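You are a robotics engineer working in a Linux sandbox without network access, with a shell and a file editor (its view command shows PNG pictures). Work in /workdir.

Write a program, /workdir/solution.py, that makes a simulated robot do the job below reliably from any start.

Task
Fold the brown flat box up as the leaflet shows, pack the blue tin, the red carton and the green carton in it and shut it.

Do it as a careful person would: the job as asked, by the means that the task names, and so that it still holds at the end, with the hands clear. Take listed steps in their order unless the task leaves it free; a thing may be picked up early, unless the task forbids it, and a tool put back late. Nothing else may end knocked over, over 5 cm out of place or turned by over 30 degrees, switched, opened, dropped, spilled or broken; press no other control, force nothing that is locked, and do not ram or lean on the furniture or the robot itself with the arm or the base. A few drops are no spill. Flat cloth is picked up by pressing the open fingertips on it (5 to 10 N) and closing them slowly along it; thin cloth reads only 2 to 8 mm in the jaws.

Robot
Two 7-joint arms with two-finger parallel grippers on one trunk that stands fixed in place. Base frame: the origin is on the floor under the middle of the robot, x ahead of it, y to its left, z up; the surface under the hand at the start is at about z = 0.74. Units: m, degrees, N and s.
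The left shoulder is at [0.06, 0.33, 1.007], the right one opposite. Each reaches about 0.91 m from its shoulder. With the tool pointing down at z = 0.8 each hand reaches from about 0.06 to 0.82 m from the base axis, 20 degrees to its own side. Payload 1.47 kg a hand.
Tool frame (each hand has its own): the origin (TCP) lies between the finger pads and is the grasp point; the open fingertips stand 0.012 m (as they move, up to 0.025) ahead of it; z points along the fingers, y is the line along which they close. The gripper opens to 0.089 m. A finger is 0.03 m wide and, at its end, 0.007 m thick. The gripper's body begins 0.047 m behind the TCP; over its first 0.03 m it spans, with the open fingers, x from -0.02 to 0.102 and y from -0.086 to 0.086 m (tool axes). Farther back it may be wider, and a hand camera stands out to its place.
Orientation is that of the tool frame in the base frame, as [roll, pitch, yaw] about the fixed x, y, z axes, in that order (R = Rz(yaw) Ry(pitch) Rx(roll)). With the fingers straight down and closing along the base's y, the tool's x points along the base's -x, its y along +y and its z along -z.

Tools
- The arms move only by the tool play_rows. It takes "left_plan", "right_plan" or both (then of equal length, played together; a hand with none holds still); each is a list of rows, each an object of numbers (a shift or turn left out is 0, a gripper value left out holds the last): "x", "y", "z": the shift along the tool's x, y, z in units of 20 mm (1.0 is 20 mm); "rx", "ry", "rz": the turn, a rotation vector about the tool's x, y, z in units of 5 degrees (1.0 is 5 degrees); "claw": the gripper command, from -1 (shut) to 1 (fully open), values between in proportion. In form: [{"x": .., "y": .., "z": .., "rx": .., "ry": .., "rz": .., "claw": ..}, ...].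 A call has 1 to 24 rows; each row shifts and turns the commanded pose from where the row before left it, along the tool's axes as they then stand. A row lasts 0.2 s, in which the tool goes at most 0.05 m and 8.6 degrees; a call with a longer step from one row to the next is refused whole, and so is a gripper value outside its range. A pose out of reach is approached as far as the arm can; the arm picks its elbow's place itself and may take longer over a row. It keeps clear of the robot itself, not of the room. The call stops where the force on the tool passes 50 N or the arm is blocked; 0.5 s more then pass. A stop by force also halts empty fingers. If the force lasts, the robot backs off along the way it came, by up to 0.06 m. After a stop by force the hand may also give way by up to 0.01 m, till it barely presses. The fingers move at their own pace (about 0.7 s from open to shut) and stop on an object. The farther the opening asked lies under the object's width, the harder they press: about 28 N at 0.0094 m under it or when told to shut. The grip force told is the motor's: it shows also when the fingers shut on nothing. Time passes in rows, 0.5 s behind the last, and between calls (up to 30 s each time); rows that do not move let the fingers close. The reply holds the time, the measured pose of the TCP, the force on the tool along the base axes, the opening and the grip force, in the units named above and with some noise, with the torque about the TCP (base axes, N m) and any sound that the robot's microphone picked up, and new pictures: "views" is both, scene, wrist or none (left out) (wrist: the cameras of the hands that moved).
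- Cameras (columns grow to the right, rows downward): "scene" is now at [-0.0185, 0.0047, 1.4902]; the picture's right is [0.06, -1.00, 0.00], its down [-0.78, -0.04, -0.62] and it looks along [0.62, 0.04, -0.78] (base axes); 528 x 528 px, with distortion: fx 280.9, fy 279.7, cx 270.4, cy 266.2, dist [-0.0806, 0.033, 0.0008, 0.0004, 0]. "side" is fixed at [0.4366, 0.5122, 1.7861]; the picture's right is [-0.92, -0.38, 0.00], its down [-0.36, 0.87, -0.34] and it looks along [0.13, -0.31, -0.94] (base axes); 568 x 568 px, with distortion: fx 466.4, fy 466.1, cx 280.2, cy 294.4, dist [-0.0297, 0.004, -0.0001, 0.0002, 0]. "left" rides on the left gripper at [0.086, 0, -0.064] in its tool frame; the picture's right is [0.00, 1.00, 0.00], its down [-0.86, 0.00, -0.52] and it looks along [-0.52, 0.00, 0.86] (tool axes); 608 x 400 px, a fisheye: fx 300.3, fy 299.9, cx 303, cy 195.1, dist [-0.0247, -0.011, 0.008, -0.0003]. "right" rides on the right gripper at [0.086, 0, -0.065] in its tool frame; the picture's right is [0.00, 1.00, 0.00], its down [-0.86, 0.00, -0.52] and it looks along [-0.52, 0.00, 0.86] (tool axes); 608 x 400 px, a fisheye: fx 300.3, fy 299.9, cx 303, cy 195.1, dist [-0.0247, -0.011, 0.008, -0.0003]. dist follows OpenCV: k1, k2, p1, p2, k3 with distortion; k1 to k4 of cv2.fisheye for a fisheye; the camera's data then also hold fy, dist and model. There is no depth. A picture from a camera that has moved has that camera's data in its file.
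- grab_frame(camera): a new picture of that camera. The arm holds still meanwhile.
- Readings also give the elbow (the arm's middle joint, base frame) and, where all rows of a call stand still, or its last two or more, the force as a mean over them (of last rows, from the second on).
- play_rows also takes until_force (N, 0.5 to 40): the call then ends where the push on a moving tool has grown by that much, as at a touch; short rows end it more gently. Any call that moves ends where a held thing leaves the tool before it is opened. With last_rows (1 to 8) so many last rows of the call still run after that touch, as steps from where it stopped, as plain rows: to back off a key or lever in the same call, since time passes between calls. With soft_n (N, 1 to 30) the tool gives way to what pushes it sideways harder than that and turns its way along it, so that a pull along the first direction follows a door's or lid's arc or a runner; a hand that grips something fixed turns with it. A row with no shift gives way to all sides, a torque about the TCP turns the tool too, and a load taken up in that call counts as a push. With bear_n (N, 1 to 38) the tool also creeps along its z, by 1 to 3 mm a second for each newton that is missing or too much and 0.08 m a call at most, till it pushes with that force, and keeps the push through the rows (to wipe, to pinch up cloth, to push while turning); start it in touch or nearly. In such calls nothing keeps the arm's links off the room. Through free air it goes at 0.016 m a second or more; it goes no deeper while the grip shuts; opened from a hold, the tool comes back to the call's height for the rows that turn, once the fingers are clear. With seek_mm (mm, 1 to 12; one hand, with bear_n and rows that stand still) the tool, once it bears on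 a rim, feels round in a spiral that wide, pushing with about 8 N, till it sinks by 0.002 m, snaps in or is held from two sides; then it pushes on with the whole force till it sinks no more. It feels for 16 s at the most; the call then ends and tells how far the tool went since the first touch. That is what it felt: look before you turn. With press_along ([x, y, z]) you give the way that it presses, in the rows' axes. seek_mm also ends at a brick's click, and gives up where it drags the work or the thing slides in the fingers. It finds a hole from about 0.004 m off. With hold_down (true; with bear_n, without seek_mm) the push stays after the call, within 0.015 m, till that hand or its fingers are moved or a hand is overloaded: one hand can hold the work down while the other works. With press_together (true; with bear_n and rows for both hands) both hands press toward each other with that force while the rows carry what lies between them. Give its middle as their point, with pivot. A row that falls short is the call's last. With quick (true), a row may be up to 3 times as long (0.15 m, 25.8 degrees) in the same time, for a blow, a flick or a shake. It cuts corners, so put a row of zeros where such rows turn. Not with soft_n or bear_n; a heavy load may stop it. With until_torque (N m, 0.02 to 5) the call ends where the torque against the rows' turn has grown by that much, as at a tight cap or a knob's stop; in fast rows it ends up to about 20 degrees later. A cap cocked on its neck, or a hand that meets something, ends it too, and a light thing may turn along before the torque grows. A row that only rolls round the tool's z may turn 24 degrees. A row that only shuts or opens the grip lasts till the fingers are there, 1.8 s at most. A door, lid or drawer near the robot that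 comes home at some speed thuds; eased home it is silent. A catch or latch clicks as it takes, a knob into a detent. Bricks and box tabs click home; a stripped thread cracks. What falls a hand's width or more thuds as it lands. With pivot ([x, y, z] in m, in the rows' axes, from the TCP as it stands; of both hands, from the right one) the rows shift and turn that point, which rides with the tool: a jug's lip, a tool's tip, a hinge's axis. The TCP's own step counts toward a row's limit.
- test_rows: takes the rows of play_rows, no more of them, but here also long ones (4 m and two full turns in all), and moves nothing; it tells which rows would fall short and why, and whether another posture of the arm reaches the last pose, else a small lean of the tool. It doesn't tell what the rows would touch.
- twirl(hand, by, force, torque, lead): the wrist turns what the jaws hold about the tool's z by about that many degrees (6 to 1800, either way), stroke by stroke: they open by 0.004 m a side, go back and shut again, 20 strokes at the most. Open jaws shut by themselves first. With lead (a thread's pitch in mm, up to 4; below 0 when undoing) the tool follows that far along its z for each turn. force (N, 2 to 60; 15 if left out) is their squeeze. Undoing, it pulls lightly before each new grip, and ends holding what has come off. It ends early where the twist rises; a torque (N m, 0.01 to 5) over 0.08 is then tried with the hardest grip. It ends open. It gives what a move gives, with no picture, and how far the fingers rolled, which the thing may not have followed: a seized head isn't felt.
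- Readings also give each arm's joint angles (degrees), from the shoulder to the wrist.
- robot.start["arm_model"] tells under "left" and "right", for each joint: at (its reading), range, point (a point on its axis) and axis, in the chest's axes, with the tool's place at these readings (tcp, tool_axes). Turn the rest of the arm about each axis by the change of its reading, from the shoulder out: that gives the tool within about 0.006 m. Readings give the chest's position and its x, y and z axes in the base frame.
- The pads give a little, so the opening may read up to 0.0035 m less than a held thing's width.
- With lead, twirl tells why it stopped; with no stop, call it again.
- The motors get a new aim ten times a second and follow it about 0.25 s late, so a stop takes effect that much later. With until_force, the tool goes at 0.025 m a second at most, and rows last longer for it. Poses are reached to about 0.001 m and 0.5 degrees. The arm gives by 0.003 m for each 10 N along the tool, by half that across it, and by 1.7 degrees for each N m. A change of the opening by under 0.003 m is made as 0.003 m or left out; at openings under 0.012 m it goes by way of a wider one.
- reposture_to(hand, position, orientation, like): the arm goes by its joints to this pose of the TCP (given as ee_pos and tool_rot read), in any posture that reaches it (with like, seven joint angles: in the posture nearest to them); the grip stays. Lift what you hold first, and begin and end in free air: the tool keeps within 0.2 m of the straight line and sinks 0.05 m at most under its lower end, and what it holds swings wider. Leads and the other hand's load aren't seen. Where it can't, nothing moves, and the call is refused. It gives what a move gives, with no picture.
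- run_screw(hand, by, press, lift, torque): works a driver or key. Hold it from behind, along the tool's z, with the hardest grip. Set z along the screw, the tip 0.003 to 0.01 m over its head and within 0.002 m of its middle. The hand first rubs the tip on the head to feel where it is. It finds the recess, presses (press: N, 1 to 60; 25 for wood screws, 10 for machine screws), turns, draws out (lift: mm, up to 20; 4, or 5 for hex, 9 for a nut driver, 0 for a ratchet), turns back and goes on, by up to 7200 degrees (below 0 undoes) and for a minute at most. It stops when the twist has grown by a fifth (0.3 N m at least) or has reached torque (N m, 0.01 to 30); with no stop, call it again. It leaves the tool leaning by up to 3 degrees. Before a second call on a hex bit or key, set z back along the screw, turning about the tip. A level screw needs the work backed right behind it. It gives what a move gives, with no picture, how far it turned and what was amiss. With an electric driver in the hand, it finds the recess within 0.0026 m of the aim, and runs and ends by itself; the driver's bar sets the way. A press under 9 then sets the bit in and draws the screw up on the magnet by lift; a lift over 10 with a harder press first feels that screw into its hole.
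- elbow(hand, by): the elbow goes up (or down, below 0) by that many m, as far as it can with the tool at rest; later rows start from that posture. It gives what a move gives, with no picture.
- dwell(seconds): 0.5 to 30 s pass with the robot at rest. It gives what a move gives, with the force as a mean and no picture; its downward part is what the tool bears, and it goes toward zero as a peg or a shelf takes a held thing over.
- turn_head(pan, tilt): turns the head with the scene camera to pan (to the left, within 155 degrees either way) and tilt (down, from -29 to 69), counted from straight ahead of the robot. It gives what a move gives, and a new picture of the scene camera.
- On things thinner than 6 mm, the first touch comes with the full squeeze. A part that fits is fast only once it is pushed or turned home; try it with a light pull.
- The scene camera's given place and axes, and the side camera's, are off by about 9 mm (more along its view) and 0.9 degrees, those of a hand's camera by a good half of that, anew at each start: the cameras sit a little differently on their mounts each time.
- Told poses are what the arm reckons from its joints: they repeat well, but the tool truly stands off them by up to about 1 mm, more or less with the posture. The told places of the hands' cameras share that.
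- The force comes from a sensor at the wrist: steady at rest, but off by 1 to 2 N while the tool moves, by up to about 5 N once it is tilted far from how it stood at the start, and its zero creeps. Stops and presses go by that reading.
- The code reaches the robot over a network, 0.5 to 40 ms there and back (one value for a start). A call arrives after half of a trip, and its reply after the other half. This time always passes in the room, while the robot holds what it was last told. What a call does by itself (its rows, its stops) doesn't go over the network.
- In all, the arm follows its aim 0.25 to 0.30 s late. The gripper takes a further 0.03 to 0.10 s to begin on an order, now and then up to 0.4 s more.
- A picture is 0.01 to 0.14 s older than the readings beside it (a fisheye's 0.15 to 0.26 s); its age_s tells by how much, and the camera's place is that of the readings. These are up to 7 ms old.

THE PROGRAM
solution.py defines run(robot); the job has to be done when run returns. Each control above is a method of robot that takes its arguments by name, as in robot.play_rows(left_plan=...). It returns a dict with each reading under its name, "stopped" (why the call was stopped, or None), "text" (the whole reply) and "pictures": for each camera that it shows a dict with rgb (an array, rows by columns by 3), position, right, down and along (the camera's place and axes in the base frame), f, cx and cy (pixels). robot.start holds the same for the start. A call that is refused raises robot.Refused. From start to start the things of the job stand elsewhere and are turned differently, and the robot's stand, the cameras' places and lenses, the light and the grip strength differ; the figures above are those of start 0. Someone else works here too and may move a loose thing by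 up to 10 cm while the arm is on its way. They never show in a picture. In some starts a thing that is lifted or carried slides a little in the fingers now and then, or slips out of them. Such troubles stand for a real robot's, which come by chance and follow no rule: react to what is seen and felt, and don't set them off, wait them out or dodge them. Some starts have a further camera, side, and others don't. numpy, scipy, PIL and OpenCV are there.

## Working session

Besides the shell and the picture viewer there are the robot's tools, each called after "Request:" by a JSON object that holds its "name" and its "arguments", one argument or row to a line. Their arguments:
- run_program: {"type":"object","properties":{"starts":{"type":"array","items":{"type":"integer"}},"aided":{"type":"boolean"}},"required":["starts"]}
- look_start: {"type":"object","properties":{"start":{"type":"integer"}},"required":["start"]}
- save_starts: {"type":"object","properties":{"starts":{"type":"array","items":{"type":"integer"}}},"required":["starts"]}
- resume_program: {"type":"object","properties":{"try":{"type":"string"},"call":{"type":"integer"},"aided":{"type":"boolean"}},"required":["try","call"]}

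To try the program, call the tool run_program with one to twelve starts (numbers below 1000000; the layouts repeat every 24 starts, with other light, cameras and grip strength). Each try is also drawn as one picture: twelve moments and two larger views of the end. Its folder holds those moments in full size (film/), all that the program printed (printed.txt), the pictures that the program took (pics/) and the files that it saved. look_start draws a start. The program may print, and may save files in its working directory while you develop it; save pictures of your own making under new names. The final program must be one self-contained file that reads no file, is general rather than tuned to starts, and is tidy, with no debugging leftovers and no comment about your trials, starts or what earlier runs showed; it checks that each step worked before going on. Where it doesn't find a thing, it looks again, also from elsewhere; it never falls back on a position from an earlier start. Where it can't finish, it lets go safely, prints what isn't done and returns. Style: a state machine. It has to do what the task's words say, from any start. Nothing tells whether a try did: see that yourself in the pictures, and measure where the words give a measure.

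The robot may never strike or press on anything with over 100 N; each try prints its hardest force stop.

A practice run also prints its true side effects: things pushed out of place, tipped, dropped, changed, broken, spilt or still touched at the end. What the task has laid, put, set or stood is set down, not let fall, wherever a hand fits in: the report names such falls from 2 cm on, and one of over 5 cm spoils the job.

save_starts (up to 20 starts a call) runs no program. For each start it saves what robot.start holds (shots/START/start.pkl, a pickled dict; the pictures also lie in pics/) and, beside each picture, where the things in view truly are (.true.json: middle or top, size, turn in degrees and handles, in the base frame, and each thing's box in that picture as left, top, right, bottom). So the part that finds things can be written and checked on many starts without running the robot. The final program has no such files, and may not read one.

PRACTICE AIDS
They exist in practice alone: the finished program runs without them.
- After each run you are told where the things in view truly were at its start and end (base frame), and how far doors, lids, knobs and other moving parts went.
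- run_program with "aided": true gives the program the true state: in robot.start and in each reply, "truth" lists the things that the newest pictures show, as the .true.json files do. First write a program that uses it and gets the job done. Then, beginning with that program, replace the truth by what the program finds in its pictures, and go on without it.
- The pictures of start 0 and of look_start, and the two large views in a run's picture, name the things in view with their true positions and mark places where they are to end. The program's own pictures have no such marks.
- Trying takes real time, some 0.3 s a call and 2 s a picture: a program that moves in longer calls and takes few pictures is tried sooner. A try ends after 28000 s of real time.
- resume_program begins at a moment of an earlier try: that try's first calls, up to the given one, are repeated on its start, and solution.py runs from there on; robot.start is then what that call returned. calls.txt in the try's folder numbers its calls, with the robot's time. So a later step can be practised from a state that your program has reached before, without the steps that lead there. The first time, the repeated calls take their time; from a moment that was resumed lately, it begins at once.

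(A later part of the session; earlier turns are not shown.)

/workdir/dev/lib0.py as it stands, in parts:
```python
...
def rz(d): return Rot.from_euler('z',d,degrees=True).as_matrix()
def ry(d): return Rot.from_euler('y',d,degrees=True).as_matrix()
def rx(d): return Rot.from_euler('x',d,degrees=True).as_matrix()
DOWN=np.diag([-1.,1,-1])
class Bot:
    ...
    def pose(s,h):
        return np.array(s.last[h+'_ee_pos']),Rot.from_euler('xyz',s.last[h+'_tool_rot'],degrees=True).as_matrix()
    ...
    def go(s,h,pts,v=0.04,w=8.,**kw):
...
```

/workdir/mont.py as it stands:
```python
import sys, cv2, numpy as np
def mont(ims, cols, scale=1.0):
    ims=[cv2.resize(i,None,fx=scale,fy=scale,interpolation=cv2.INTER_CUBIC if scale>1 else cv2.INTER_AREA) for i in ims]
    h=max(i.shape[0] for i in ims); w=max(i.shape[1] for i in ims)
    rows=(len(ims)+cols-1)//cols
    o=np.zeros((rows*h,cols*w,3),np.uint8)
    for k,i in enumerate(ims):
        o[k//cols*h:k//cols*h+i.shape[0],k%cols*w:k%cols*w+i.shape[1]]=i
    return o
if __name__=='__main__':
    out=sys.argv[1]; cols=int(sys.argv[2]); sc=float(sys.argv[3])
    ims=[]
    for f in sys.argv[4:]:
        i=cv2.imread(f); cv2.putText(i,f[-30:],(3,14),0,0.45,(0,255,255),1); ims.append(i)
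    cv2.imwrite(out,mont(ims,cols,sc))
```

View /workdir/v/a.png

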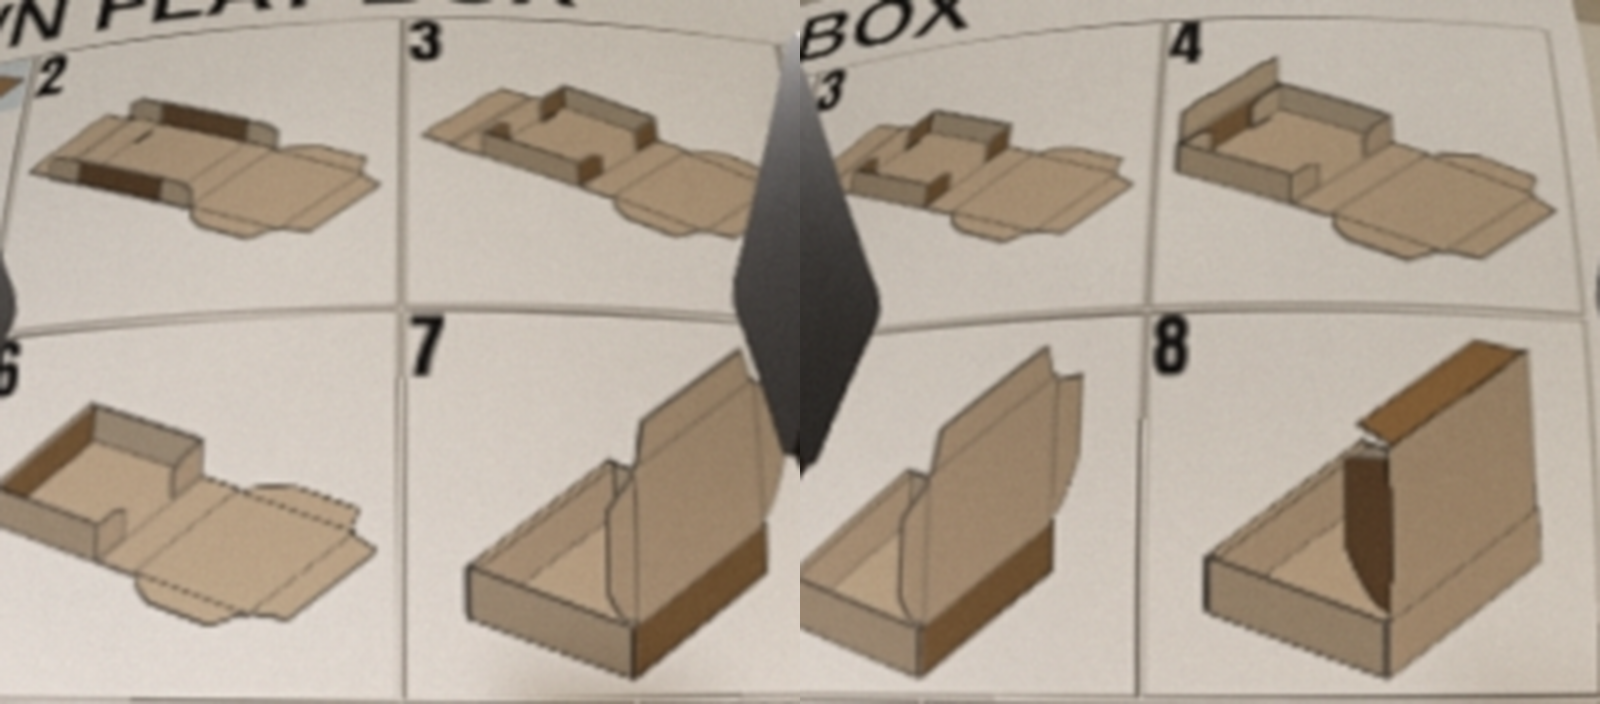

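View /workdir/v/b.png

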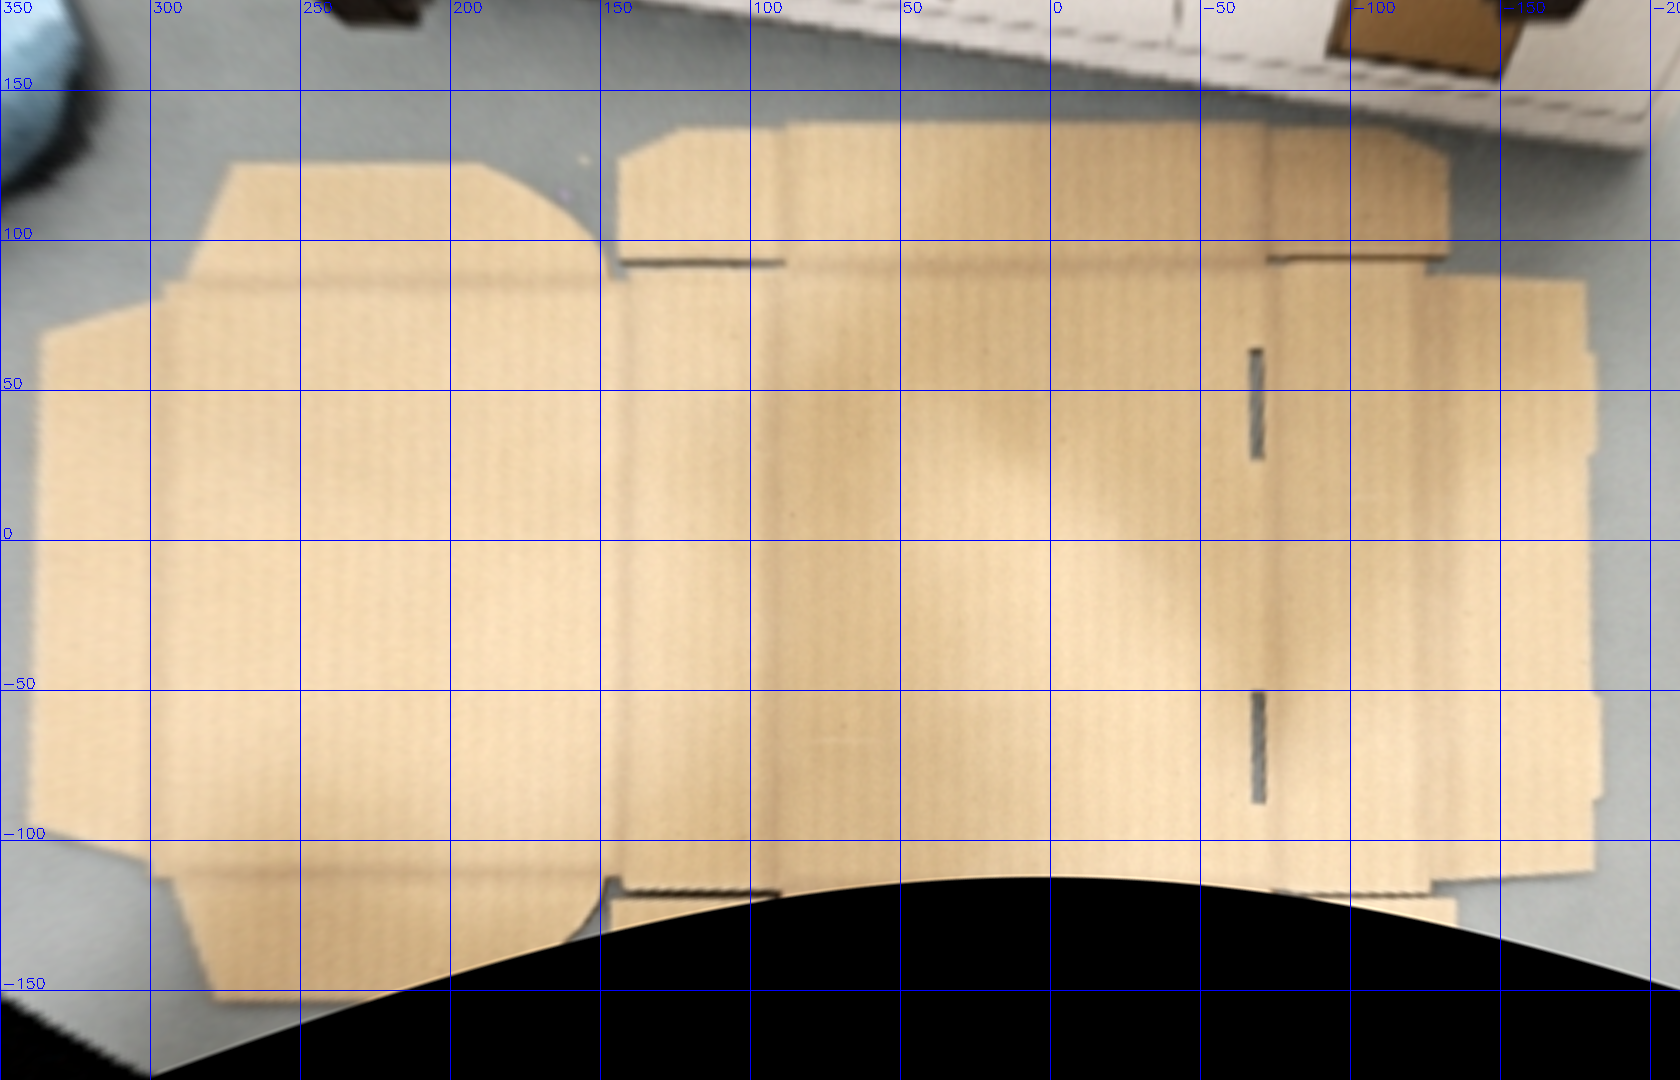

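```bash
cd /workdir
cat > dev/p2.py <<'E'
def run(robot):
    b=Bot(robot)
    t0=time.time()
    # look at left gripper with right camera
    b.go('left',[([0.42,0.10,0.90],DOWN,-1)])
    Rr=rz(90)@ry(-59)@DOWN
    b.go('right',[([0.42,-0.05,0.93],rz(90)@DOWN,1),([0.42,-0.0,0.94],Rr,1)])
    robot.grab_frame(camera='right')
    b.go('left',[([0.42,0.10,0.90],rz(-90)@DOWN,-1)])
    robot.grab_frame(camera='right')
    b.go('left',[([0.42,0.10,0.90],rz(-90)@DOWN,1)]*3)
    robot.grab_frame(camera='right')
    b.go('left',[([0.42,0.10,0.90],DOWN,1)])
    robot.grab_frame(camera='right')
    b.go('right',[([0.42,-0.2,0.98],DOWN,-1)])
    print('real',time.time()-t0)
    # support function on the card
    for name,R in [('0',DOWN),('x10',DOWN@rx(10)),('x25',DOWN@rx(25)),('x45',DOWN@rx(45)),('x55',DOWN@rx(55)),('y-10',DOWN@ry(-10)),('y-25',DOWN@ry(-25)),('y-45',DOWN@ry(-45)),('y-60',DOWN@ry(-60))]:
        tip=np.array([0.42,0.2,0.743])
        b.go('left',[(tip+[0,0,0.04]-R[:,2]*0.0244,R,-1)])
        b.go('left',[(tip+[0,0,0.018]-R[:,2]*0.0244,R,-1)])
        r=b.go('left',[(tip+[0,0,-0.01]-R[:,2]*0.0244,R,-1)],v=0.0015,until_force=3)
        print(r['text'].split('\n')[0:1], r['stopped'])
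        r=b.last=robot.dwell(seconds=0.5)
        p,Q=b.pose('left')
        print('SUP',name,'n',-Q[2],'h',p[2]-0.743,r['left_contact_force'],r['left_torque'])
        b.go('left',[(p+[0,0,0.03],R,-1)])
    print('real',time.time()-t0)
E
cat dev/lib0.py dev/p2.py > solution.py
```

```text
(no output)
```

Request:
{"name": "run_program", "arguments": {
  "starts": [16]
}}

```text
start 16: the program ran to its end; ended at 75 s after 55 calls; force stops 1, the hardest at 50 N; side effects: none; picture: runs/004_start16/film.png
truly, at the start (base frame, m): brown flat box middle [0.449, 0.211, 0.741], turned 0.0 degrees; blue tin middle [0.43, -0.228, 0.755], turned -11.0 degrees; brown flat box inside top [0.449, 0.213, 0.743], turned 0.0 degrees; red carton middle [0.449, -0.146, 0.756], turned -16.0 degrees; green carton middle [0.467, -0.07, 0.755], turned -16.0 degrees; goods board middle [0.448, -0.152, 0.743], turned -13.0 degrees; brown flat box left side middle [0.323, 0.211, 0.741], turned to 0.0 degrees (shut 90.0, open 0.0); brown flat box front wall middle [0.449, 0.105, 0.741], turned to -0.0 degrees (shut 90.0, open 0.0); brown flat box back wall middle [0.449, 0.317, 0.741], turned to -0.0 degrees (shut 90.0, open 0.0); brown flat box wall top middle [0.449, 0.078, 0.741], turned to -0.0 degrees (shut 90.0, open 0.0); brown flat box left front ear middle [0.323, 0.104, 0.741], turned to -0.0 degrees (shut 90.0, open 0.0); brown flat box left back ear middle [0.324, 0.316, 0.741], turned to 0.0 degrees (shut 90.0, open 0.0); brown flat box inner wall middle [0.449, 0.051, 0.741], turned to 0.0 degrees (shut 90.0, open 0.0); brown flat box right side middle [0.575, 0.211, 0.741], turned to 0.0 degrees (shut 90.0, open 0.0); brown flat box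 right front ear middle [0.574, 0.103, 0.741], turned to -0.0 degrees (shut 90.0, open 0.0); brown flat box right back ear middle [0.574, 0.316, 0.741], turned to 0.0 degrees (shut 90.0, open 0.0)
truly, at the end (base frame, m): brown flat box middle [0.449, 0.211, 0.741], turned 0.0 degrees; blue tin middle [0.43, -0.228, 0.755], turned -11.0 degrees; brown flat box inside top [0.449, 0.212, 0.743], turned 0.0 degrees; red carton middle [0.449, -0.146, 0.756], turned -16.0 degrees; green carton middle [0.467, -0.07, 0.755], turned -16.0 degrees; brown flat box left side middle [0.323, 0.211, 0.742], turned to 0.0 degrees (shut 90.0, open 0.0); brown flat box front wall middle [0.449, 0.105, 0.742], turned to 0.0 degrees (shut 90.0, open 0.0); brown flat box left front ear middle [0.323, 0.103, 0.742], turned to 0.0 degrees (shut 90.0, open 0.0); brown flat box back wall middle [0.449, 0.316, 0.742], turned to 0.0 degrees (shut 90.0, open 0.0); brown flat box wall top middle [0.449, 0.078, 0.742], turned to -0.0 degrees (shut 90.0, open 0.0); brown flat box left back ear middle [0.324, 0.316, 0.742], turned to 0.0 degrees (shut 90.0, open 0.0); brown flat box inner wall middle [0.449, 0.051, 0.742], turned to -0.0 degrees (shut 90.0, open 0.0); brown flat box right side middle [0.575, 0.211, 0.742], turned to 0.0 degrees (shut 90.0, open 0.0); brown flat box right front ear middle [0.575, 0.103, 0.742], turned to -0.0 degrees (shut 90.0, open 0.0); brown flat box right back ear middle [0.575, 0.316, 0.742], turned to 0.0 degrees (shut 90.0, open 0.0); brown flat box lid middle [0.449, 0.417, 0.742], turned to -0.0 degrees (shut 90.0, open 0.0)
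truly, parts that move: brown flat box left side turns from 90 (shut) to 0 (open) degrees: 0 at the start, 0 to 0 on the way, 0 at the end; brown flat box front wall turns from 90 (shut) to 0 (open) degrees: -0 at the start, -0 to -0 on the way, 0 at the end; brown flat box back wall turns from 90 (shut) to 0 (open) degrees: -0 at the start, -0 to -0 on the way, 0 at the end; brown flat box wall top turns from 90 (shut) to 0 (open) degrees: -0 at the start, -0 to -0 on the way, -0 at the end; brown flat box left front ear turns from 90 (shut) to 0 (open) degrees: -0 at the start, -0 to -0 on the way, 0 at the end; brown flat box left back ear turns from 90 (shut) to 0 (open) degrees: 0 at the start, 0 to 0 on the way, 0 at the end; brown flat box inner wall turns from 90 (shut) to 0 (open) degrees: 0 at the start, 0 to 0 on the way, -0 at the end; brown flat box right side turns from 90 (shut) to 0 (open) degrees: 0 at the start, 0 to 0 on the way, 0 at the end
0.3 F [0.5, -0.1, 0.1] w 0.0 None
left t 62.8 p [0.4088 0.2    0.7715] err [-0.0009  0.      0.0164] 0.2 F [0.2, -0.1, 0.2] w 0.0 stopped in row 10 (left hand): the force on the tool changed by as much as was asked; the commanded pose now lies on the row's line, as far along as the tool got
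['time: 62.8'] stopped in row 10 (left hand): the force on the tool changed by as much as was asked; the commanded pose now lies on the row's line, as far along as the tool got
SUP y-25 n [ 0.4195 -0.0016  0.9078] h 0.02849999999999997 [0.3, -0.2, 0.2] [0.01, 0.02, -0.01]
left t 64.5 p [0.4085 0.1999 0.8014] err [-0.0003 -0.0001 -0.0001] 0.1 F [0.7, -0.1, 0.2] w 0.0 None
left t 65.7 p [0.4028 0.2    0.8004] err [0.0001 0.     0.0001] 0.3 F [0.6, -0.1, 0.0] w 0.0 None
left t 66.4 p [0.4029 0.2001 0.7782] err [ 0.0002  0.0001 -0.0001] 0.4 F [0.8, -0.3, -0.1] w 0.0 None
left t 68.4 p [0.4033 0.2001 0.7709] err [0.0006 0.0001 0.0206] 0.3 F [0.8, -0.4, 0.5] w 0.0 stopped in row 7 (left hand): the force on the tool changed by as much as was asked; the commanded pose now lies on the row's line, as far along as the tool got
['time: 68.4'] stopped in row 7 (left hand): the force on the tool changed by as much as was asked; the commanded pose now lies on the row's line, as far along as the tool got
SUP y-45 n [ 0.7083 -0.0037  0.7059] h 0.027900000000000036 [0.7, -0.5, 0.5] [0.04, 0.11, 0.04]
left t 70.3 p [0.4032 0.1999 0.8007] err [-0.0001 -0.0002 -0.0002] 0.1 F [1.0, -0.2, -0.5] w 0.0 None
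left t 71.2 p [0.3991 0.2003 0.7951] err [ 0.0002  0.0003 -0.0001] 0.5 F [1.3, -0.6, -0.3] w 0.0 None
left t 72.0 p [0.3989 0.1997 0.7906] err [ 0.     -0.0003  0.0174] 0.3 F [1.2, -0.4, 0.8] w 0.0 stopped in row 1 (left hand): the force on the tool passed its limit at 50 N (the readings are from after the stop); the commanded pose is now the measured one
left t 73.0 p [0.3988 0.1994 0.7905] err [-0.0001 -0.0006  0.0453] 0.3 F [0.9, -0.4, 0.4] w 0.0 stopped in row 2 (left hand): the force on the tool changed by as much as was asked; the commanded pose now lies on the row's line, as far along as the tool got
['time: 73.0'] stopped in row 2 (left hand): the force on the tool changed by as much as was asked; the commanded pose now lies on the row's line, as far along as the tool got
SUP y-60 n [0.8652 0.0053 0.5015] h 0.04749999999999999 [1.0, -0.3, 0.5] [0.05, 0.14, 0.04]
left t 74.7 p [0.399  0.2004 0.8206] err [0.0002 0.0009 0.0001] 0.3 F [0.9, -0.6, -0.4] w 0.0 None
real 114.13526797294617
```

```bash
cd /workdir; D=$(ls -d runs/* | tail -1); grep -E "SUP|real|^\[" $D/printed.txt; python3 mont.py v/a.png 2 1.4 $(ls $D/pics/*right.png | tail -4)
```

```text
real 27.849979877471924
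['time: 23.0'] stopped in row 14 (left hand): the force on the tool changed by as much as was asked; the commanded pose now lies on the row's line, as far along as the tool got
SUP 0 n [ 0.     -0.0017  1.    ] h 0.024399999999999977 [-0.2, 0.0, 0.7] [0.0, -0.01, 0.0]
['time: 29.8'] stopped in row 14 (left hand): the force on the tool changed by as much as was asked; the commanded pose now lies on the row's line, as far along as the tool got
SUP x10 n [0.0017 0.1788 0.9839] h 0.024599999999999955 [-0.3, 0.1, 1.1] [0.01, -0.02, 0.01]
['time: 36.5'] stopped in row 14 (left hand): the force on the tool changed by as much as was asked; the commanded pose now lies on the row's line, as far along as the tool got
SUP x25 n [-0.0052  0.4194  0.9078] h 0.023900000000000032 [0.1, -0.3, 1.1] [0.01, -0.01, -0.01]
['time: 43.1'] stopped in row 12 (left hand): the force on the tool changed by as much as was asked; the commanded pose now lies on the row's line, as far along as the tool got
SUP x45 n [0.0052 0.7059 0.7083] h 0.021100000000000008 [0.2, -0.1, 0.5] [0.05, 0.03, -0.03]
['time: 49.3'] stopped in row 11 (left hand): the force on the tool changed by as much as was asked; the commanded pose now lies on the row's line, as far along as the tool got
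SUP x55 n [-0.0017  0.8202  0.5721] h 0.020299999999999985 [0.3, -0.3, 0.5] [0.05, 0.03, -0.06]
['time: 56.7'] stopped in row 12 (left hand): the force on the tool changed by as much as was asked; the commanded pose now lies on the row's line, as far along as the tool got
SUP y-10 n [0.1754 0.0017 0.9845] h 0.026599999999999957 [-0.1, 0.0, 0.4] [-0.01, -0.01, 0.0]
['time: 62.8'] stopped in row 10 (left hand): the force on the tool changed by as much as was asked; the commanded pose now lies on the row's line, as far along as the tool got
SUP y-25 n [ 0.4195 -0.0016  0.9078] h 0.02849999999999997 [0.3, -0.2, 0.2] [0.01, 0.02, -0.01]
['time: 68.4'] stopped in row 7 (left hand): the force on the tool changed by as much as was asked; the commanded pose now lies on the row's line, as far along as the tool got
SUP y-45 n [ 0.7083 -0.0037  0.7059] h 0.027900000000000036 [0.7, -0.5, 0.5] [0.04, 0.11, 0.04]
['time: 73.0'] stopped in row 2 (left hand): the force on the tool changed by as much as was asked; the commanded pose now lies on the row's line, as far along as the tool got
SUP y-60 n [0.8652 0.0053 0.5015] h 0.04749999999999999 [1.0, -0.3, 0.5] [0.05, 0.14, 0.04]
real 114.13526797294617
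```

View /workdir/v/a.png

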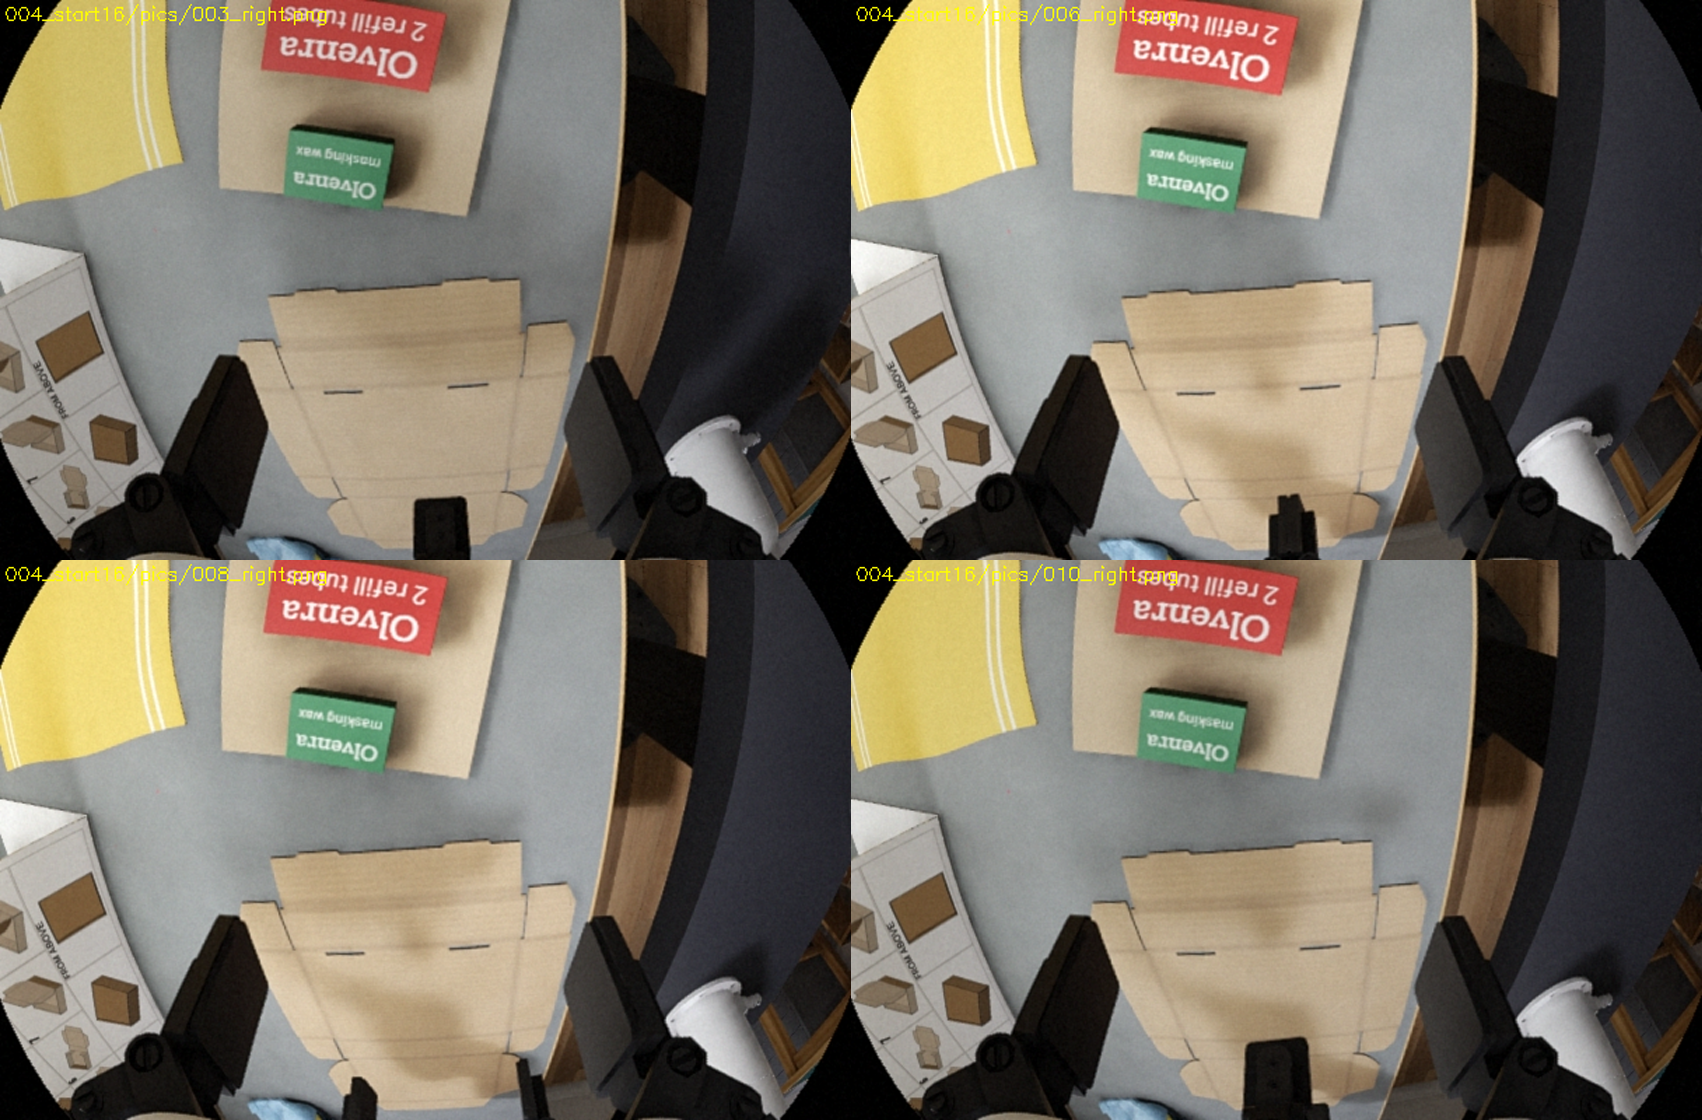

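```bash
cd /workdir; D=$(ls -d runs/* | tail -1); head -12 $D/printed.txt | cut -c1-600; cat $D/pics/003_right.json
```

```text
left t 1.6 p [0.4206 0.0999 0.9006] err [ 0.0006 -0.0001  0.0006] 0.4 F [-0.1, -0.3, 0.4] w 0.0 None
right t 5.0 p [ 0.4212 -0.0536  0.9346] err [ 0.0012 -0.0536 -0.0054] 59.1 F [0.1, 0.1, 0.0] w 0.0889 None
left t 9.7 p [0.42   0.1004 0.9003] err [0.     0.0004 0.0003] 7.2 F [0.0, -0.1, 0.1] w 0.0 None
left t 11.4 p [0.4202 0.1005 0.8999] err [ 0.0002  0.0005 -0.0001] 7.6 F [0.0, 0.0, 0.2] w 0.0889 None
left t 14.4 p [0.4198 0.1006 0.8995] err [-0.0002  0.0006 -0.0005] 7.5 F [-0.2, 0.1, 0.0] w 0.0889 None
right t 17.5 p [ 0.4173 -0.1112  1.091 ] err [-0.0027  0.0888  0.111 ] 51.5 F [0.1, 0.2, -0.3] w 0.0 None
real 27.849979877471924
left t 18.9 p [0.4057 0.1991 0.8069] err [-0.0143 -0.0009 -0.0005] 7.4 F [0.0, -0.2, 0.4] w 0.0 None
left t 19.6 p [0.4072 0.1991 0.7851] err [-0.0128 -0.0009 -0.0003] 7.5 F [0.0, 0.0, 0.1] w 0.0 None
left t 23.0 p [0.4066 0.1994 0.7674] err [-0.0134 -0.0006  0.01  ] 7.5 F [-0.3, 0.1, 0.8] w 0.0 stopped in row 14 (left hand): the force on the tool changed by as much as was asked; the commanded pose now lies on the row's line, as far along as the tool got
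['time: 23.0'] stopped in row 14 (left hand): the force on the tool changed by as much as was asked; the commanded pose now lies on the row's line, as far along as the tool got
SUP 0 n [ 0.     -0.0017  1.    ] h 0.024399999999999977 [-0.2, 0.0, 0.7] [0.0, -0.01, 0.0]
{"position": [0.4142, -0.1401, 0.999], "right": [-0.9963, 0.0862, 0.0017], "down": [0.0746, 0.8523, 0.5177], "along": [0.0432, 0.5159, -0.8556], "f": 300.3, "cx": 303.0, "cy": 195.1, "fy": 299.9, "dist": [-0.0247, -0.011, 0.008, -0.0003], "model": "fisheye", "age_s": 0.227}
```

```bash
cd /workdir
cat > dev/lib0.py <<'E'
import numpy as np, cv2, pickle, time
from scipy.spatial.transform import Rotation as Rot, Slerp
np.set_printoptions(precision=4, suppress=True, linewidth=200)
def rz(d): return Rot.from_euler('z',d,degrees=True).as_matrix()
def ry(d): return Rot.from_euler('y',d,degrees=True).as_matrix()
def rx(d): return Rot.from_euler('x',d,degrees=True).as_matrix()
DOWN=np.diag([-1.,1,-1])
def sind(a): return np.sin(np.radians(a))
def cosd(a): return np.cos(np.radians(a))
SHORT={'left side':'LS','right side':'RS','left front ear':'LFE','right front ear':'RFE','left back ear':'LBE','right back ear':'RBE','front wall':'FW','wall top':'WT','inner wall':'IW','back wall':'BW','lid':'LID','left lid wing':'LW','right lid wing':'RW','lid flap':'FL'}
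class Bot:
    def __init__(s,robot):
        s.r=robot; s.last=robot.start
        s.cmd={h:s.pose(h) for h in('left','right')}
        s.setbox(robot.start)
    def setbox(s,r):
        T={t['name']:t for t in r.get('truth',[])}
        if 'brown flat box' in T:
            b=T['brown flat box']; s.o=np.array([*b['centre'][:2],0.74]); s.B=rz(b['yaw'])
    def ang(s,r=None):
        r=r or s.last
        T={t['name']:t for t in r.get('truth',[])}
        b=T.get('brown flat box',{})
        return ' '.join(f"{v}={T['brown flat box '+k]['now']:.0f}" for k,v in SHORT.items() if 'brown flat box '+k in T)+f" box {b.get('centre')} {b.get('yaw')} {b.get('tilt')}"
    def pose(s,h):
        return np.array(s.last[h+'_ee_pos']),Rot.from_euler('xyz',s.last[h+'_tool_rot'],degrees=True).as_matrix()
    def W(s,mm,R,c=None,off=(0,0,24.4)):
        R=s.B@R
        return (s.o+s.B@np.array(mm,float)/1000-R@np.array(off)/1000,R,c)
    def tip(s,h,off=(0,0,24.4)):
        p,R=s.pose(h); return s.B.T@(p+R@np.array(off)/1000-s.o)*1000
    def rows(s,h,pts,v=0.04,w=8.):
        p,R=s.cmd[h]; out=[]
        for q,Q,c in pts:
            q=np.array(q,float)
            rv=Rot.from_matrix(R.T@Q).as_rotvec()
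            ang=np.degrees(np.linalg.norm(rv))
            ww=22 if np.degrees(np.linalg.norm(rv[:2]))<1e-3 and np.linalg.norm(q-p)<1e-5 else w
            n=max(1,int(np.ceil(max(np.linalg.norm(q-p)/v,ang/ww))))
            d=(q-p)/n
            for i in range(n):
                l=R.T@d/0.02; r=np.degrees(rv)/n/5
                row=dict(x=l[0],y=l[1],z=l[2],rx=r[0],ry=r[1],rz=r[2])
                if c is not None: row['claw']=c
                out.append({k:float(x) for k,x in row.items()}); R=R@Rot.from_rotvec(rv/n).as_matrix()
            p=q
        return out,(p,R)
    def go(s,h,pts,v=0.045,w=8.,off=(0,0,24.4),tag='',**kw):
        rows,end=s.rows(h,pts,v,w)
        for i in range(0,len(rows),24):
            s.last=s.r.play_rows(**{h+'_plan':rows[i:i+24]},**kw)
            if s.last['stopped']: break
        p,R=s.pose(h)
        ea=np.degrees(Rot.from_matrix(R.T@end[1]).magnitude())
        s.cmd[h]=s.pose(h) if s.last['stopped'] else end
        if 'bear_n' in kw: s.cmd[h]=(p,end[1])
        elif not s.last['stopped'] and (ea>4 or np.linalg.norm(p-end[0])>0.01):
            print('SHORT?',s.last['text']); s.cmd[h]=(p,R)
        extra=[l for l in s.last['text'].split('\n') if not l.startswith(('time','left_','right_','chest','head','left joints','right joints','stopped'))]
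        print(tag,h[0],'t',s.last['time'],'tip',s.tip(h,off).round(1),'err',(s.B.T@(p-end[0])*1000).round(1),round(ea,1),'F',(s.B.T@s.last[h+'_contact_force']).round(1),'w',s.last[h+'_grip_width'],(s.last['stopped'] or '')[:70],extra or '','|',s.ang())
        return s.last
    def pic(s,c):
        r=s.r.grab_frame(camera=c); print('pic',c,s.ang(r)); return r
E
cat > dev/p3.py <<'E'
def run(robot):
    b=Bot(robot); W=b.W
    Rr=rx(30)@DOWN
    b.go('left',[W([-175,30,60],DOWN,-1)])
    b.go('right',[W([30,-40,100],Rr,-1),W([30,-40,14],Rr)])
    b.go('right',[W([30,-40,-5],Rr)],v=0.003,until_force=3)
    t=b.tip('right')
    b.go('right',[W(t-[0,0,4],Rr)])
    o=(-15,0,24.4)
    b.go('left',[W([-158,30,6],DOWN,off=o)],off=o)
    b.go('left',[W([-158,30,-5],DOWN,off=o)],v=0.0015,until_force=2,off=o)
    z0=b.tip('left',o)[2]+0.6
    b.go('left',[W([-158,30,z0],DOWN,off=o)],off=o)
    b.go('left',[W([-140,30,z0],DOWN,off=o)],v=0.0015,until_force=3,off=o)
    x0=b.tip('left',o)[0]
    r=-101.5-x0-1.5
    def arc(a): return W([-101.5-r*cosd(a),30,z0+r*sind(a)],DOWN,off=o)
    b.go('left',[arc(0)],off=o)
    a0=0
    for a in (4,10,20,30):
        b.go('left',[arc(x) for x in np.linspace(a0,a,4)[1:]],off=o,tag=f'arc{a}'); a0=a
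    b.pic('left')
    t=b.tip('left',o)
    b.go('left',[W(t+[-15,0,0],DOWN,off=o)],off=o,tag='rel')
    b.pic('left')
    b.last=robot.dwell(seconds=3); print(b.ang())
E
cat dev/lib0.py dev/p3.py > solution.py
```

```text
(no output)
```

Request:
{"name": "run_program", "arguments": {
  "starts": [16],
  "aided": true
}}

```text
start 16: the program ran to its end; ended at 21 s after 17 calls; force stops 0; side effects: parcel is still touched; picture: runs/005_start16/film.png
truly, at the start (base frame, m): brown flat box middle [0.449, 0.211, 0.741], turned 0.0 degrees; blue tin middle [0.43, -0.228, 0.755], turned -11.0 degrees; brown flat box inside top [0.449, 0.213, 0.743], turned 0.0 degrees; red carton middle [0.449, -0.146, 0.756], turned -16.0 degrees; green carton middle [0.467, -0.07, 0.755], turned -16.0 degrees; goods board middle [0.448, -0.152, 0.743], turned -13.0 degrees; brown flat box left side middle [0.323, 0.211, 0.741], turned to 0.0 degrees (shut 90.0, open 0.0); brown flat box front wall middle [0.449, 0.105, 0.741], turned to -0.0 degrees (shut 90.0, open 0.0); brown flat box back wall middle [0.449, 0.317, 0.741], turned to -0.0 degrees (shut 90.0, open 0.0); brown flat box wall top middle [0.449, 0.078, 0.741], turned to -0.0 degrees (shut 90.0, open 0.0); brown flat box left front ear middle [0.323, 0.104, 0.741], turned to -0.0 degrees (shut 90.0, open 0.0); brown flat box left back ear middle [0.324, 0.316, 0.741], turned to 0.0 degrees (shut 90.0, open 0.0); brown flat box inner wall middle [0.449, 0.051, 0.741], turned to 0.0 degrees (shut 90.0, open 0.0); brown flat box right side middle [0.575, 0.211, 0.741], turned to 0.0 degrees (shut 90.0, open 0.0); brown flat box right front ear middle [0.574, 0.103, 0.741], turned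 to -0.0 degrees (shut 90.0, open 0.0); brown flat box right back ear middle [0.574, 0.316, 0.741], turned to 0.0 degrees (shut 90.0, open 0.0)
truly, at the end (base frame, m): brown flat box middle [0.449, 0.211, 0.741], turned 0.0 degrees; blue tin middle [0.43, -0.228, 0.755], turned -11.0 degrees; brown flat box inside top [0.449, 0.213, 0.743], turned 0.0 degrees; red carton middle [0.449, -0.146, 0.756], turned -16.0 degrees; green carton middle [0.467, -0.07, 0.755], turned -16.0 degrees; brown flat box front wall middle [0.449, 0.106, 0.742], turned to 0.0 degrees (shut 90.0, open 0.0); brown flat box left side middle [0.323, 0.212, 0.741], turned to 0.0 degrees (shut 90.0, open 0.0); brown flat box wall top middle [0.449, 0.078, 0.742], turned to -0.0 degrees (shut 90.0, open 0.0); brown flat box left back ear middle [0.324, 0.317, 0.741], turned to 0.0 degrees (shut 90.0, open 0.0); brown flat box right side middle [0.575, 0.211, 0.742], turned to 0.0 degrees (shut 90.0, open 0.0); brown flat box right front ear middle [0.575, 0.104, 0.742], turned to 0.0 degrees (shut 90.0, open 0.0); brown flat box inner wall middle [0.449, 0.051, 0.742], turned to -0.0 degrees (shut 90.0, open 0.0); brown flat box left front ear middle [0.323, 0.104, 0.742], turned to 0.0 degrees (shut 90.0, open 0.0); brown flat box back wall middle [0.449, 0.317, 0.741], turned to 0.0 degrees (shut 90.0, open 0.0); brown flat box right back ear middle [0.575, 0.317, 0.742], turned to 0.0 degrees (shut 90.0, open 0.0); brown flat box left lid wing middle [0.334, 0.421, 0.741], turned to 0.0 degrees (shut 90.0, open 0.0)
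truly, parts that move: brown flat box left side turns from 90 (shut) to 0 (open) degrees: 0 at the start, 0 to 0 on the way, 0 at the end; brown flat box front wall turns from 90 (shut) to 0 (open) degrees: -0 at the start, -0 to -0 on the way, 0 at the end; brown flat box back wall turns from 90 (shut) to 0 (open) degrees: -0 at the start, -0 to -0 on the way, 0 at the end; brown flat box wall top turns from 90 (shut) to 0 (open) degrees: -0 at the start, -0 to -0 on the way, -0 at the end; brown flat box left front ear turns from 90 (shut) to 0 (open) degrees: -0 at the start, -0 to -0 on the way, 0 at the end; brown flat box left back ear turns from 90 (shut) to 0 (open) degrees: 0 at the start, 0 to 0 on the way, 0 at the end; brown flat box inner wall turns from 90 (shut) to 0 (open) degrees: 0 at the start, 0 to 0 on the way, -0 at the end; brown flat box right side turns from 90 (shut) to 0 (open) degrees: 0 at the start, 0 to 0 on the way, 0 at the end
9, 0.211, 0.741] 0.0 0
 r t 6.8 tip [ 30.9 -39.6   5.6] err [0.2 0.1 3.5] 0.3 F [-0.5 -1.2  4.7] w 0.0   | LS=0 RS=0 LFE=0 RFE=0 LBE=0 RBE=0 FW=0 WT=-0 IW=-0 BW=0 LW=0 box [0.449, 0.211, 0.741] 0.0 0
 l t 7.7 tip [-158.8   31.1    5.6] err [-0.7  1.1 -0.3] 0.3 F [-0.7 -0.5 -0.3] w 0.0   | LS=0 RS=0 LFE=0 RFE=0 LBE=0 RBE=0 FW=0 WT=-0 IW=-0 BW=0 LW=0 box [0.449, 0.211, 0.741] 0.0 0
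 l t 9.6 tip [-158.3   30.7   -0.1] err [-0.2  0.7  5. ] 0.2 F [-0.3  0.1  0.5] w 0.0 stopped in row 7 (left hand): the force on the tool changed by as much  | LS=0 RS=0 LFE=0 RFE=0 LBE=0 RBE=0 FW=0 WT=-0 IW=-0 BW=0 LW=-0 box [0.449, 0.211, 0.741] 0.0 0
 l t 10.3 tip [-158.    29.8    0.1] err [ 0.  -0.2 -0.4] 0.1 F [-0.1  0.3  0.1] w 0.0   | LS=0 RS=0 LFE=0 RFE=0 LBE=0 RBE=0 FW=0 WT=-0 IW=-0 BW=0 LW=-0 box [0.449, 0.211, 0.741] 0.0 0
 l t 11.6 tip [-156.2   29.9    0.1] err [-16.2  -0.1  -0.4] 0.1 F [-0.1  0.1  0.3] w 0.0 stopped in row 4 (left hand): the force on the tool changed by as much  | LS=0 RS=0 LFE=0 RFE=0 LBE=0 RBE=0 FW=0 WT=-0 IW=-0 BW=0 LW=-0 box [0.449, 0.211, 0.741] 0.0 0
 l t 12.3 tip [-155.2   29.8    1. ] err [-0.5 -0.2  0.5] 0.1 F [-0.1  0.1  0.2] w 0.0   | LS=0 RS=0 LFE=0 RFE=0 LBE=0 RBE=0 FW=0 WT=-0 IW=-0 BW=0 LW=-0 box [0.449, 0.211, 0.741] 0.0 0
arc4 l t 13.5 tip [-154.8   29.6    4.7] err [-0.2 -0.4  0.4] 0.1 F [-0.2  0.2 -0.1] w 0.0   | LS=0 RS=0 LFE=0 RFE=0 LBE=0 RBE=0 FW=0 WT=-0 IW=-0 BW=0 LW=-0 box [0.449, 0.211, 0.741] 0.0 0
arc10 l t 14.6 tip [-154.1   30.    10.2] err [-0.2  0.   0.4] 0.1 F [-0.3  0.   0.1] w 0.0   | LS=0 RS=0 LFE=0 RFE=0 LBE=0 RBE=0 FW=0 WT=-0 IW=-0 BW=0 LW=-0 box [0.449, 0.211, 0.741] 0.0 0
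arc20 l t 15.8 tip [-151.2   30.2   19.2] err [0.3 0.2 0.4] 0.1 F [-0.1 -0.1  0. ] w 0.0   | LS=0 RS=0 LFE=0 RFE=0 LBE=0 RBE=0 FW=0 WT=-0 IW=-0 BW=0 LW=0 box [0.449, 0.211, 0.741] 0.0 0
arc30 l t 16.9 tip [-147.1   30.    27.5] err [0.5 0.  0.3] 0.1 F [-0.3  0.1  0. ] w 0.0   | LS=0 RS=0 LFE=0 RFE=0 LBE=0 RBE=0 FW=0 WT=-0 IW=-0 BW=0 LW=0 box [0.449, 0.211, 0.741] 0.0 0
pic left LS=0 RS=0 LFE=0 RFE=0 LBE=0 RBE=0 FW=0 WT=-0 IW=-0 BW=0 LW=0 box [0.449, 0.211, 0.741] 0.0 0
rel l t 17.7 tip [-162.5   29.8   27.5] err [-0.4 -0.2  0. ] 0.1 F [-0.2  0.1  0.1] w 0.0   | LS=0 RS=0 LFE=0 RFE=0 LBE=0 RBE=0 FW=0 WT=-0 IW=-0 BW=0 LW=0 box [0.449, 0.211, 0.741] 0.0 0
pic left LS=0 RS=0 LFE=0 RFE=0 LBE=0 RBE=0 FW=0 WT=-0 IW=-0 BW=0 LW=0 box [0.449, 0.211, 0.741] 0.0 0
LS=0 RS=0 LFE=0 RFE=0 LBE=0 RBE=0 FW=0 WT=-0 IW=-0 BW=0 LW=0 box [0.449, 0.211, 0.741] 0.0 0
```

```bash
cd /workdir; D=$(ls -d runs/* | tail -1); cat $D/printed.txt | cut -c1-260
```

```text
 l t 1.8 tip [-175.6   30.9   59.5] err [-0.5  0.9 -0.5] 0.2 F [-0.5 -0.2 -0.3] w 0.0   | LS=0 RS=0 LFE=-0 LBE=0 FW=-0 WT=-0 IW=0 BW=-0 LID=0 LW=0 box [0.449, 0.211, 0.741] 0.0 0
 r t 4.5 tip [ 29.4 -39.4  14. ] err [-0.6  0.6 -0. ] 0.1 F [ 0.  -0.2 -0.1] w 0.0   | LS=0 RS=0 LFE=-0 RFE=-0 LBE=0 RBE=0 FW=-0 WT=-0 IW=0 BW=-0 LW=0 box [0.449, 0.211, 0.741] 0.0 0
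 r t 6.0 tip [ 30.6 -39.8   6.1] err [ 0.6  0.2 11.1] 0.1 F [ 0.  -0.3  0.5] w 0.0 stopped in row 5 (right hand): the force on the tool changed by as muc  | LS=0 RS=0 LFE=0 RFE=0 LBE=0 RBE=0 FW=0 WT=-0 IW=-0 BW=-0 LW=0 box [0.449, 0.211, 0.741] 0.0 0
 r t 6.8 tip [ 30.9 -39.6   5.6] err [0.2 0.1 3.5] 0.3 F [-0.5 -1.2  4.7] w 0.0   | LS=0 RS=0 LFE=0 RFE=0 LBE=0 RBE=0 FW=0 WT=-0 IW=-0 BW=0 LW=0 box [0.449, 0.211, 0.741] 0.0 0
 l t 7.7 tip [-158.8   31.1    5.6] err [-0.7  1.1 -0.3] 0.3 F [-0.7 -0.5 -0.3] w 0.0   | LS=0 RS=0 LFE=0 RFE=0 LBE=0 RBE=0 FW=0 WT=-0 IW=-0 BW=0 LW=0 box [0.449, 0.211, 0.741] 0.0 0
 l t 9.6 tip [-158.3   30.7   -0.1] err [-0.2  0.7  5. ] 0.2 F [-0.3  0.1  0.5] w 0.0 stopped in row 7 (left hand): the force on the tool changed by as much  | LS=0 RS=0 LFE=0 RFE=0 LBE=0 RBE=0 FW=0 WT=-0 IW=-0 BW=0 LW=-0 box [0.449, 0.211, 0.741] 0.0 0
 l t 10.3 tip [-158.    29.8    0.1] err [ 0.  -0.2 -0.4] 0.1 F [-0.1  0.3  0.1] w 0.0   | LS=0 RS=0 LFE=0 RFE=0 LBE=0 RBE=0 FW=0 WT=-0 IW=-0 BW=0 LW=-0 box [0.449, 0.211, 0.741] 0.0 0
 l t 11.6 tip [-156.2   29.9    0.1] err [-16.2  -0.1  -0.4] 0.1 F [-0.1  0.1  0.3] w 0.0 stopped in row 4 (left hand): the force on the tool changed by as much  | LS=0 RS=0 LFE=0 RFE=0 LBE=0 RBE=0 FW=0 WT=-0 IW=-0 BW=0 LW=-0 box [0.449, 0.211, 0.741] 0.0 0
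 l t 12.3 tip [-155.2   29.8    1. ] err [-0.5 -0.2  0.5] 0.1 F [-0.1  0.1  0.2] w 0.0   | LS=0 RS=0 LFE=0 RFE=0 LBE=0 RBE=0 FW=0 WT=-0 IW=-0 BW=0 LW=-0 box [0.449, 0.211, 0.741] 0.0 0
arc4 l t 13.5 tip [-154.8   29.6    4.7] err [-0.2 -0.4  0.4] 0.1 F [-0.2  0.2 -0.1] w 0.0   | LS=0 RS=0 LFE=0 RFE=0 LBE=0 RBE=0 FW=0 WT=-0 IW=-0 BW=0 LW=-0 box [0.449, 0.211, 0.741] 0.0 0
arc10 l t 14.6 tip [-154.1   30.    10.2] err [-0.2  0.   0.4] 0.1 F [-0.3  0.   0.1] w 0.0   | LS=0 RS=0 LFE=0 RFE=0 LBE=0 RBE=0 FW=0 WT=-0 IW=-0 BW=0 LW=-0 box [0.449, 0.211, 0.741] 0.0 0
arc20 l t 15.8 tip [-151.2   30.2   19.2] err [0.3 0.2 0.4] 0.1 F [-0.1 -0.1  0. ] w 0.0   | LS=0 RS=0 LFE=0 RFE=0 LBE=0 RBE=0 FW=0 WT=-0 IW=-0 BW=0 LW=0 box [0.449, 0.211, 0.741] 0.0 0
arc30 l t 16.9 tip [-147.1   30.    27.5] err [0.5 0.  0.3] 0.1 F [-0.3  0.1  0. ] w 0.0   | LS=0 RS=0 LFE=0 RFE=0 LBE=0 RBE=0 FW=0 WT=-0 IW=-0 BW=0 LW=0 box [0.449, 0.211, 0.741] 0.0 0
pic left LS=0 RS=0 LFE=0 RFE=0 LBE=0 RBE=0 FW=0 WT=-0 IW=-0 BW=0 LW=0 box [0.449, 0.211, 0.741] 0.0 0
rel l t 17.7 tip [-162.5   29.8   27.5] err [-0.4 -0.2  0. ] 0.1 F [-0.2  0.1  0.1] w 0.0   | LS=0 RS=0 LFE=0 RFE=0 LBE=0 RBE=0 FW=0 WT=-0 IW=-0 BW=0 LW=0 box [0.449, 0.211, 0.741] 0.0 0
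pic left LS=0 RS=0 LFE=0 RFE=0 LBE=0 RBE=0 FW=0 WT=-0 IW=-0 BW=0 LW=0 box [0.449, 0.211, 0.741] 0.0 0
LS=0 RS=0 LFE=0 RFE=0 LBE=0 RBE=0 FW=0 WT=-0 IW=-0 BW=0 LW=0 box [0.449, 0.211, 0.741] 0.0 0
```

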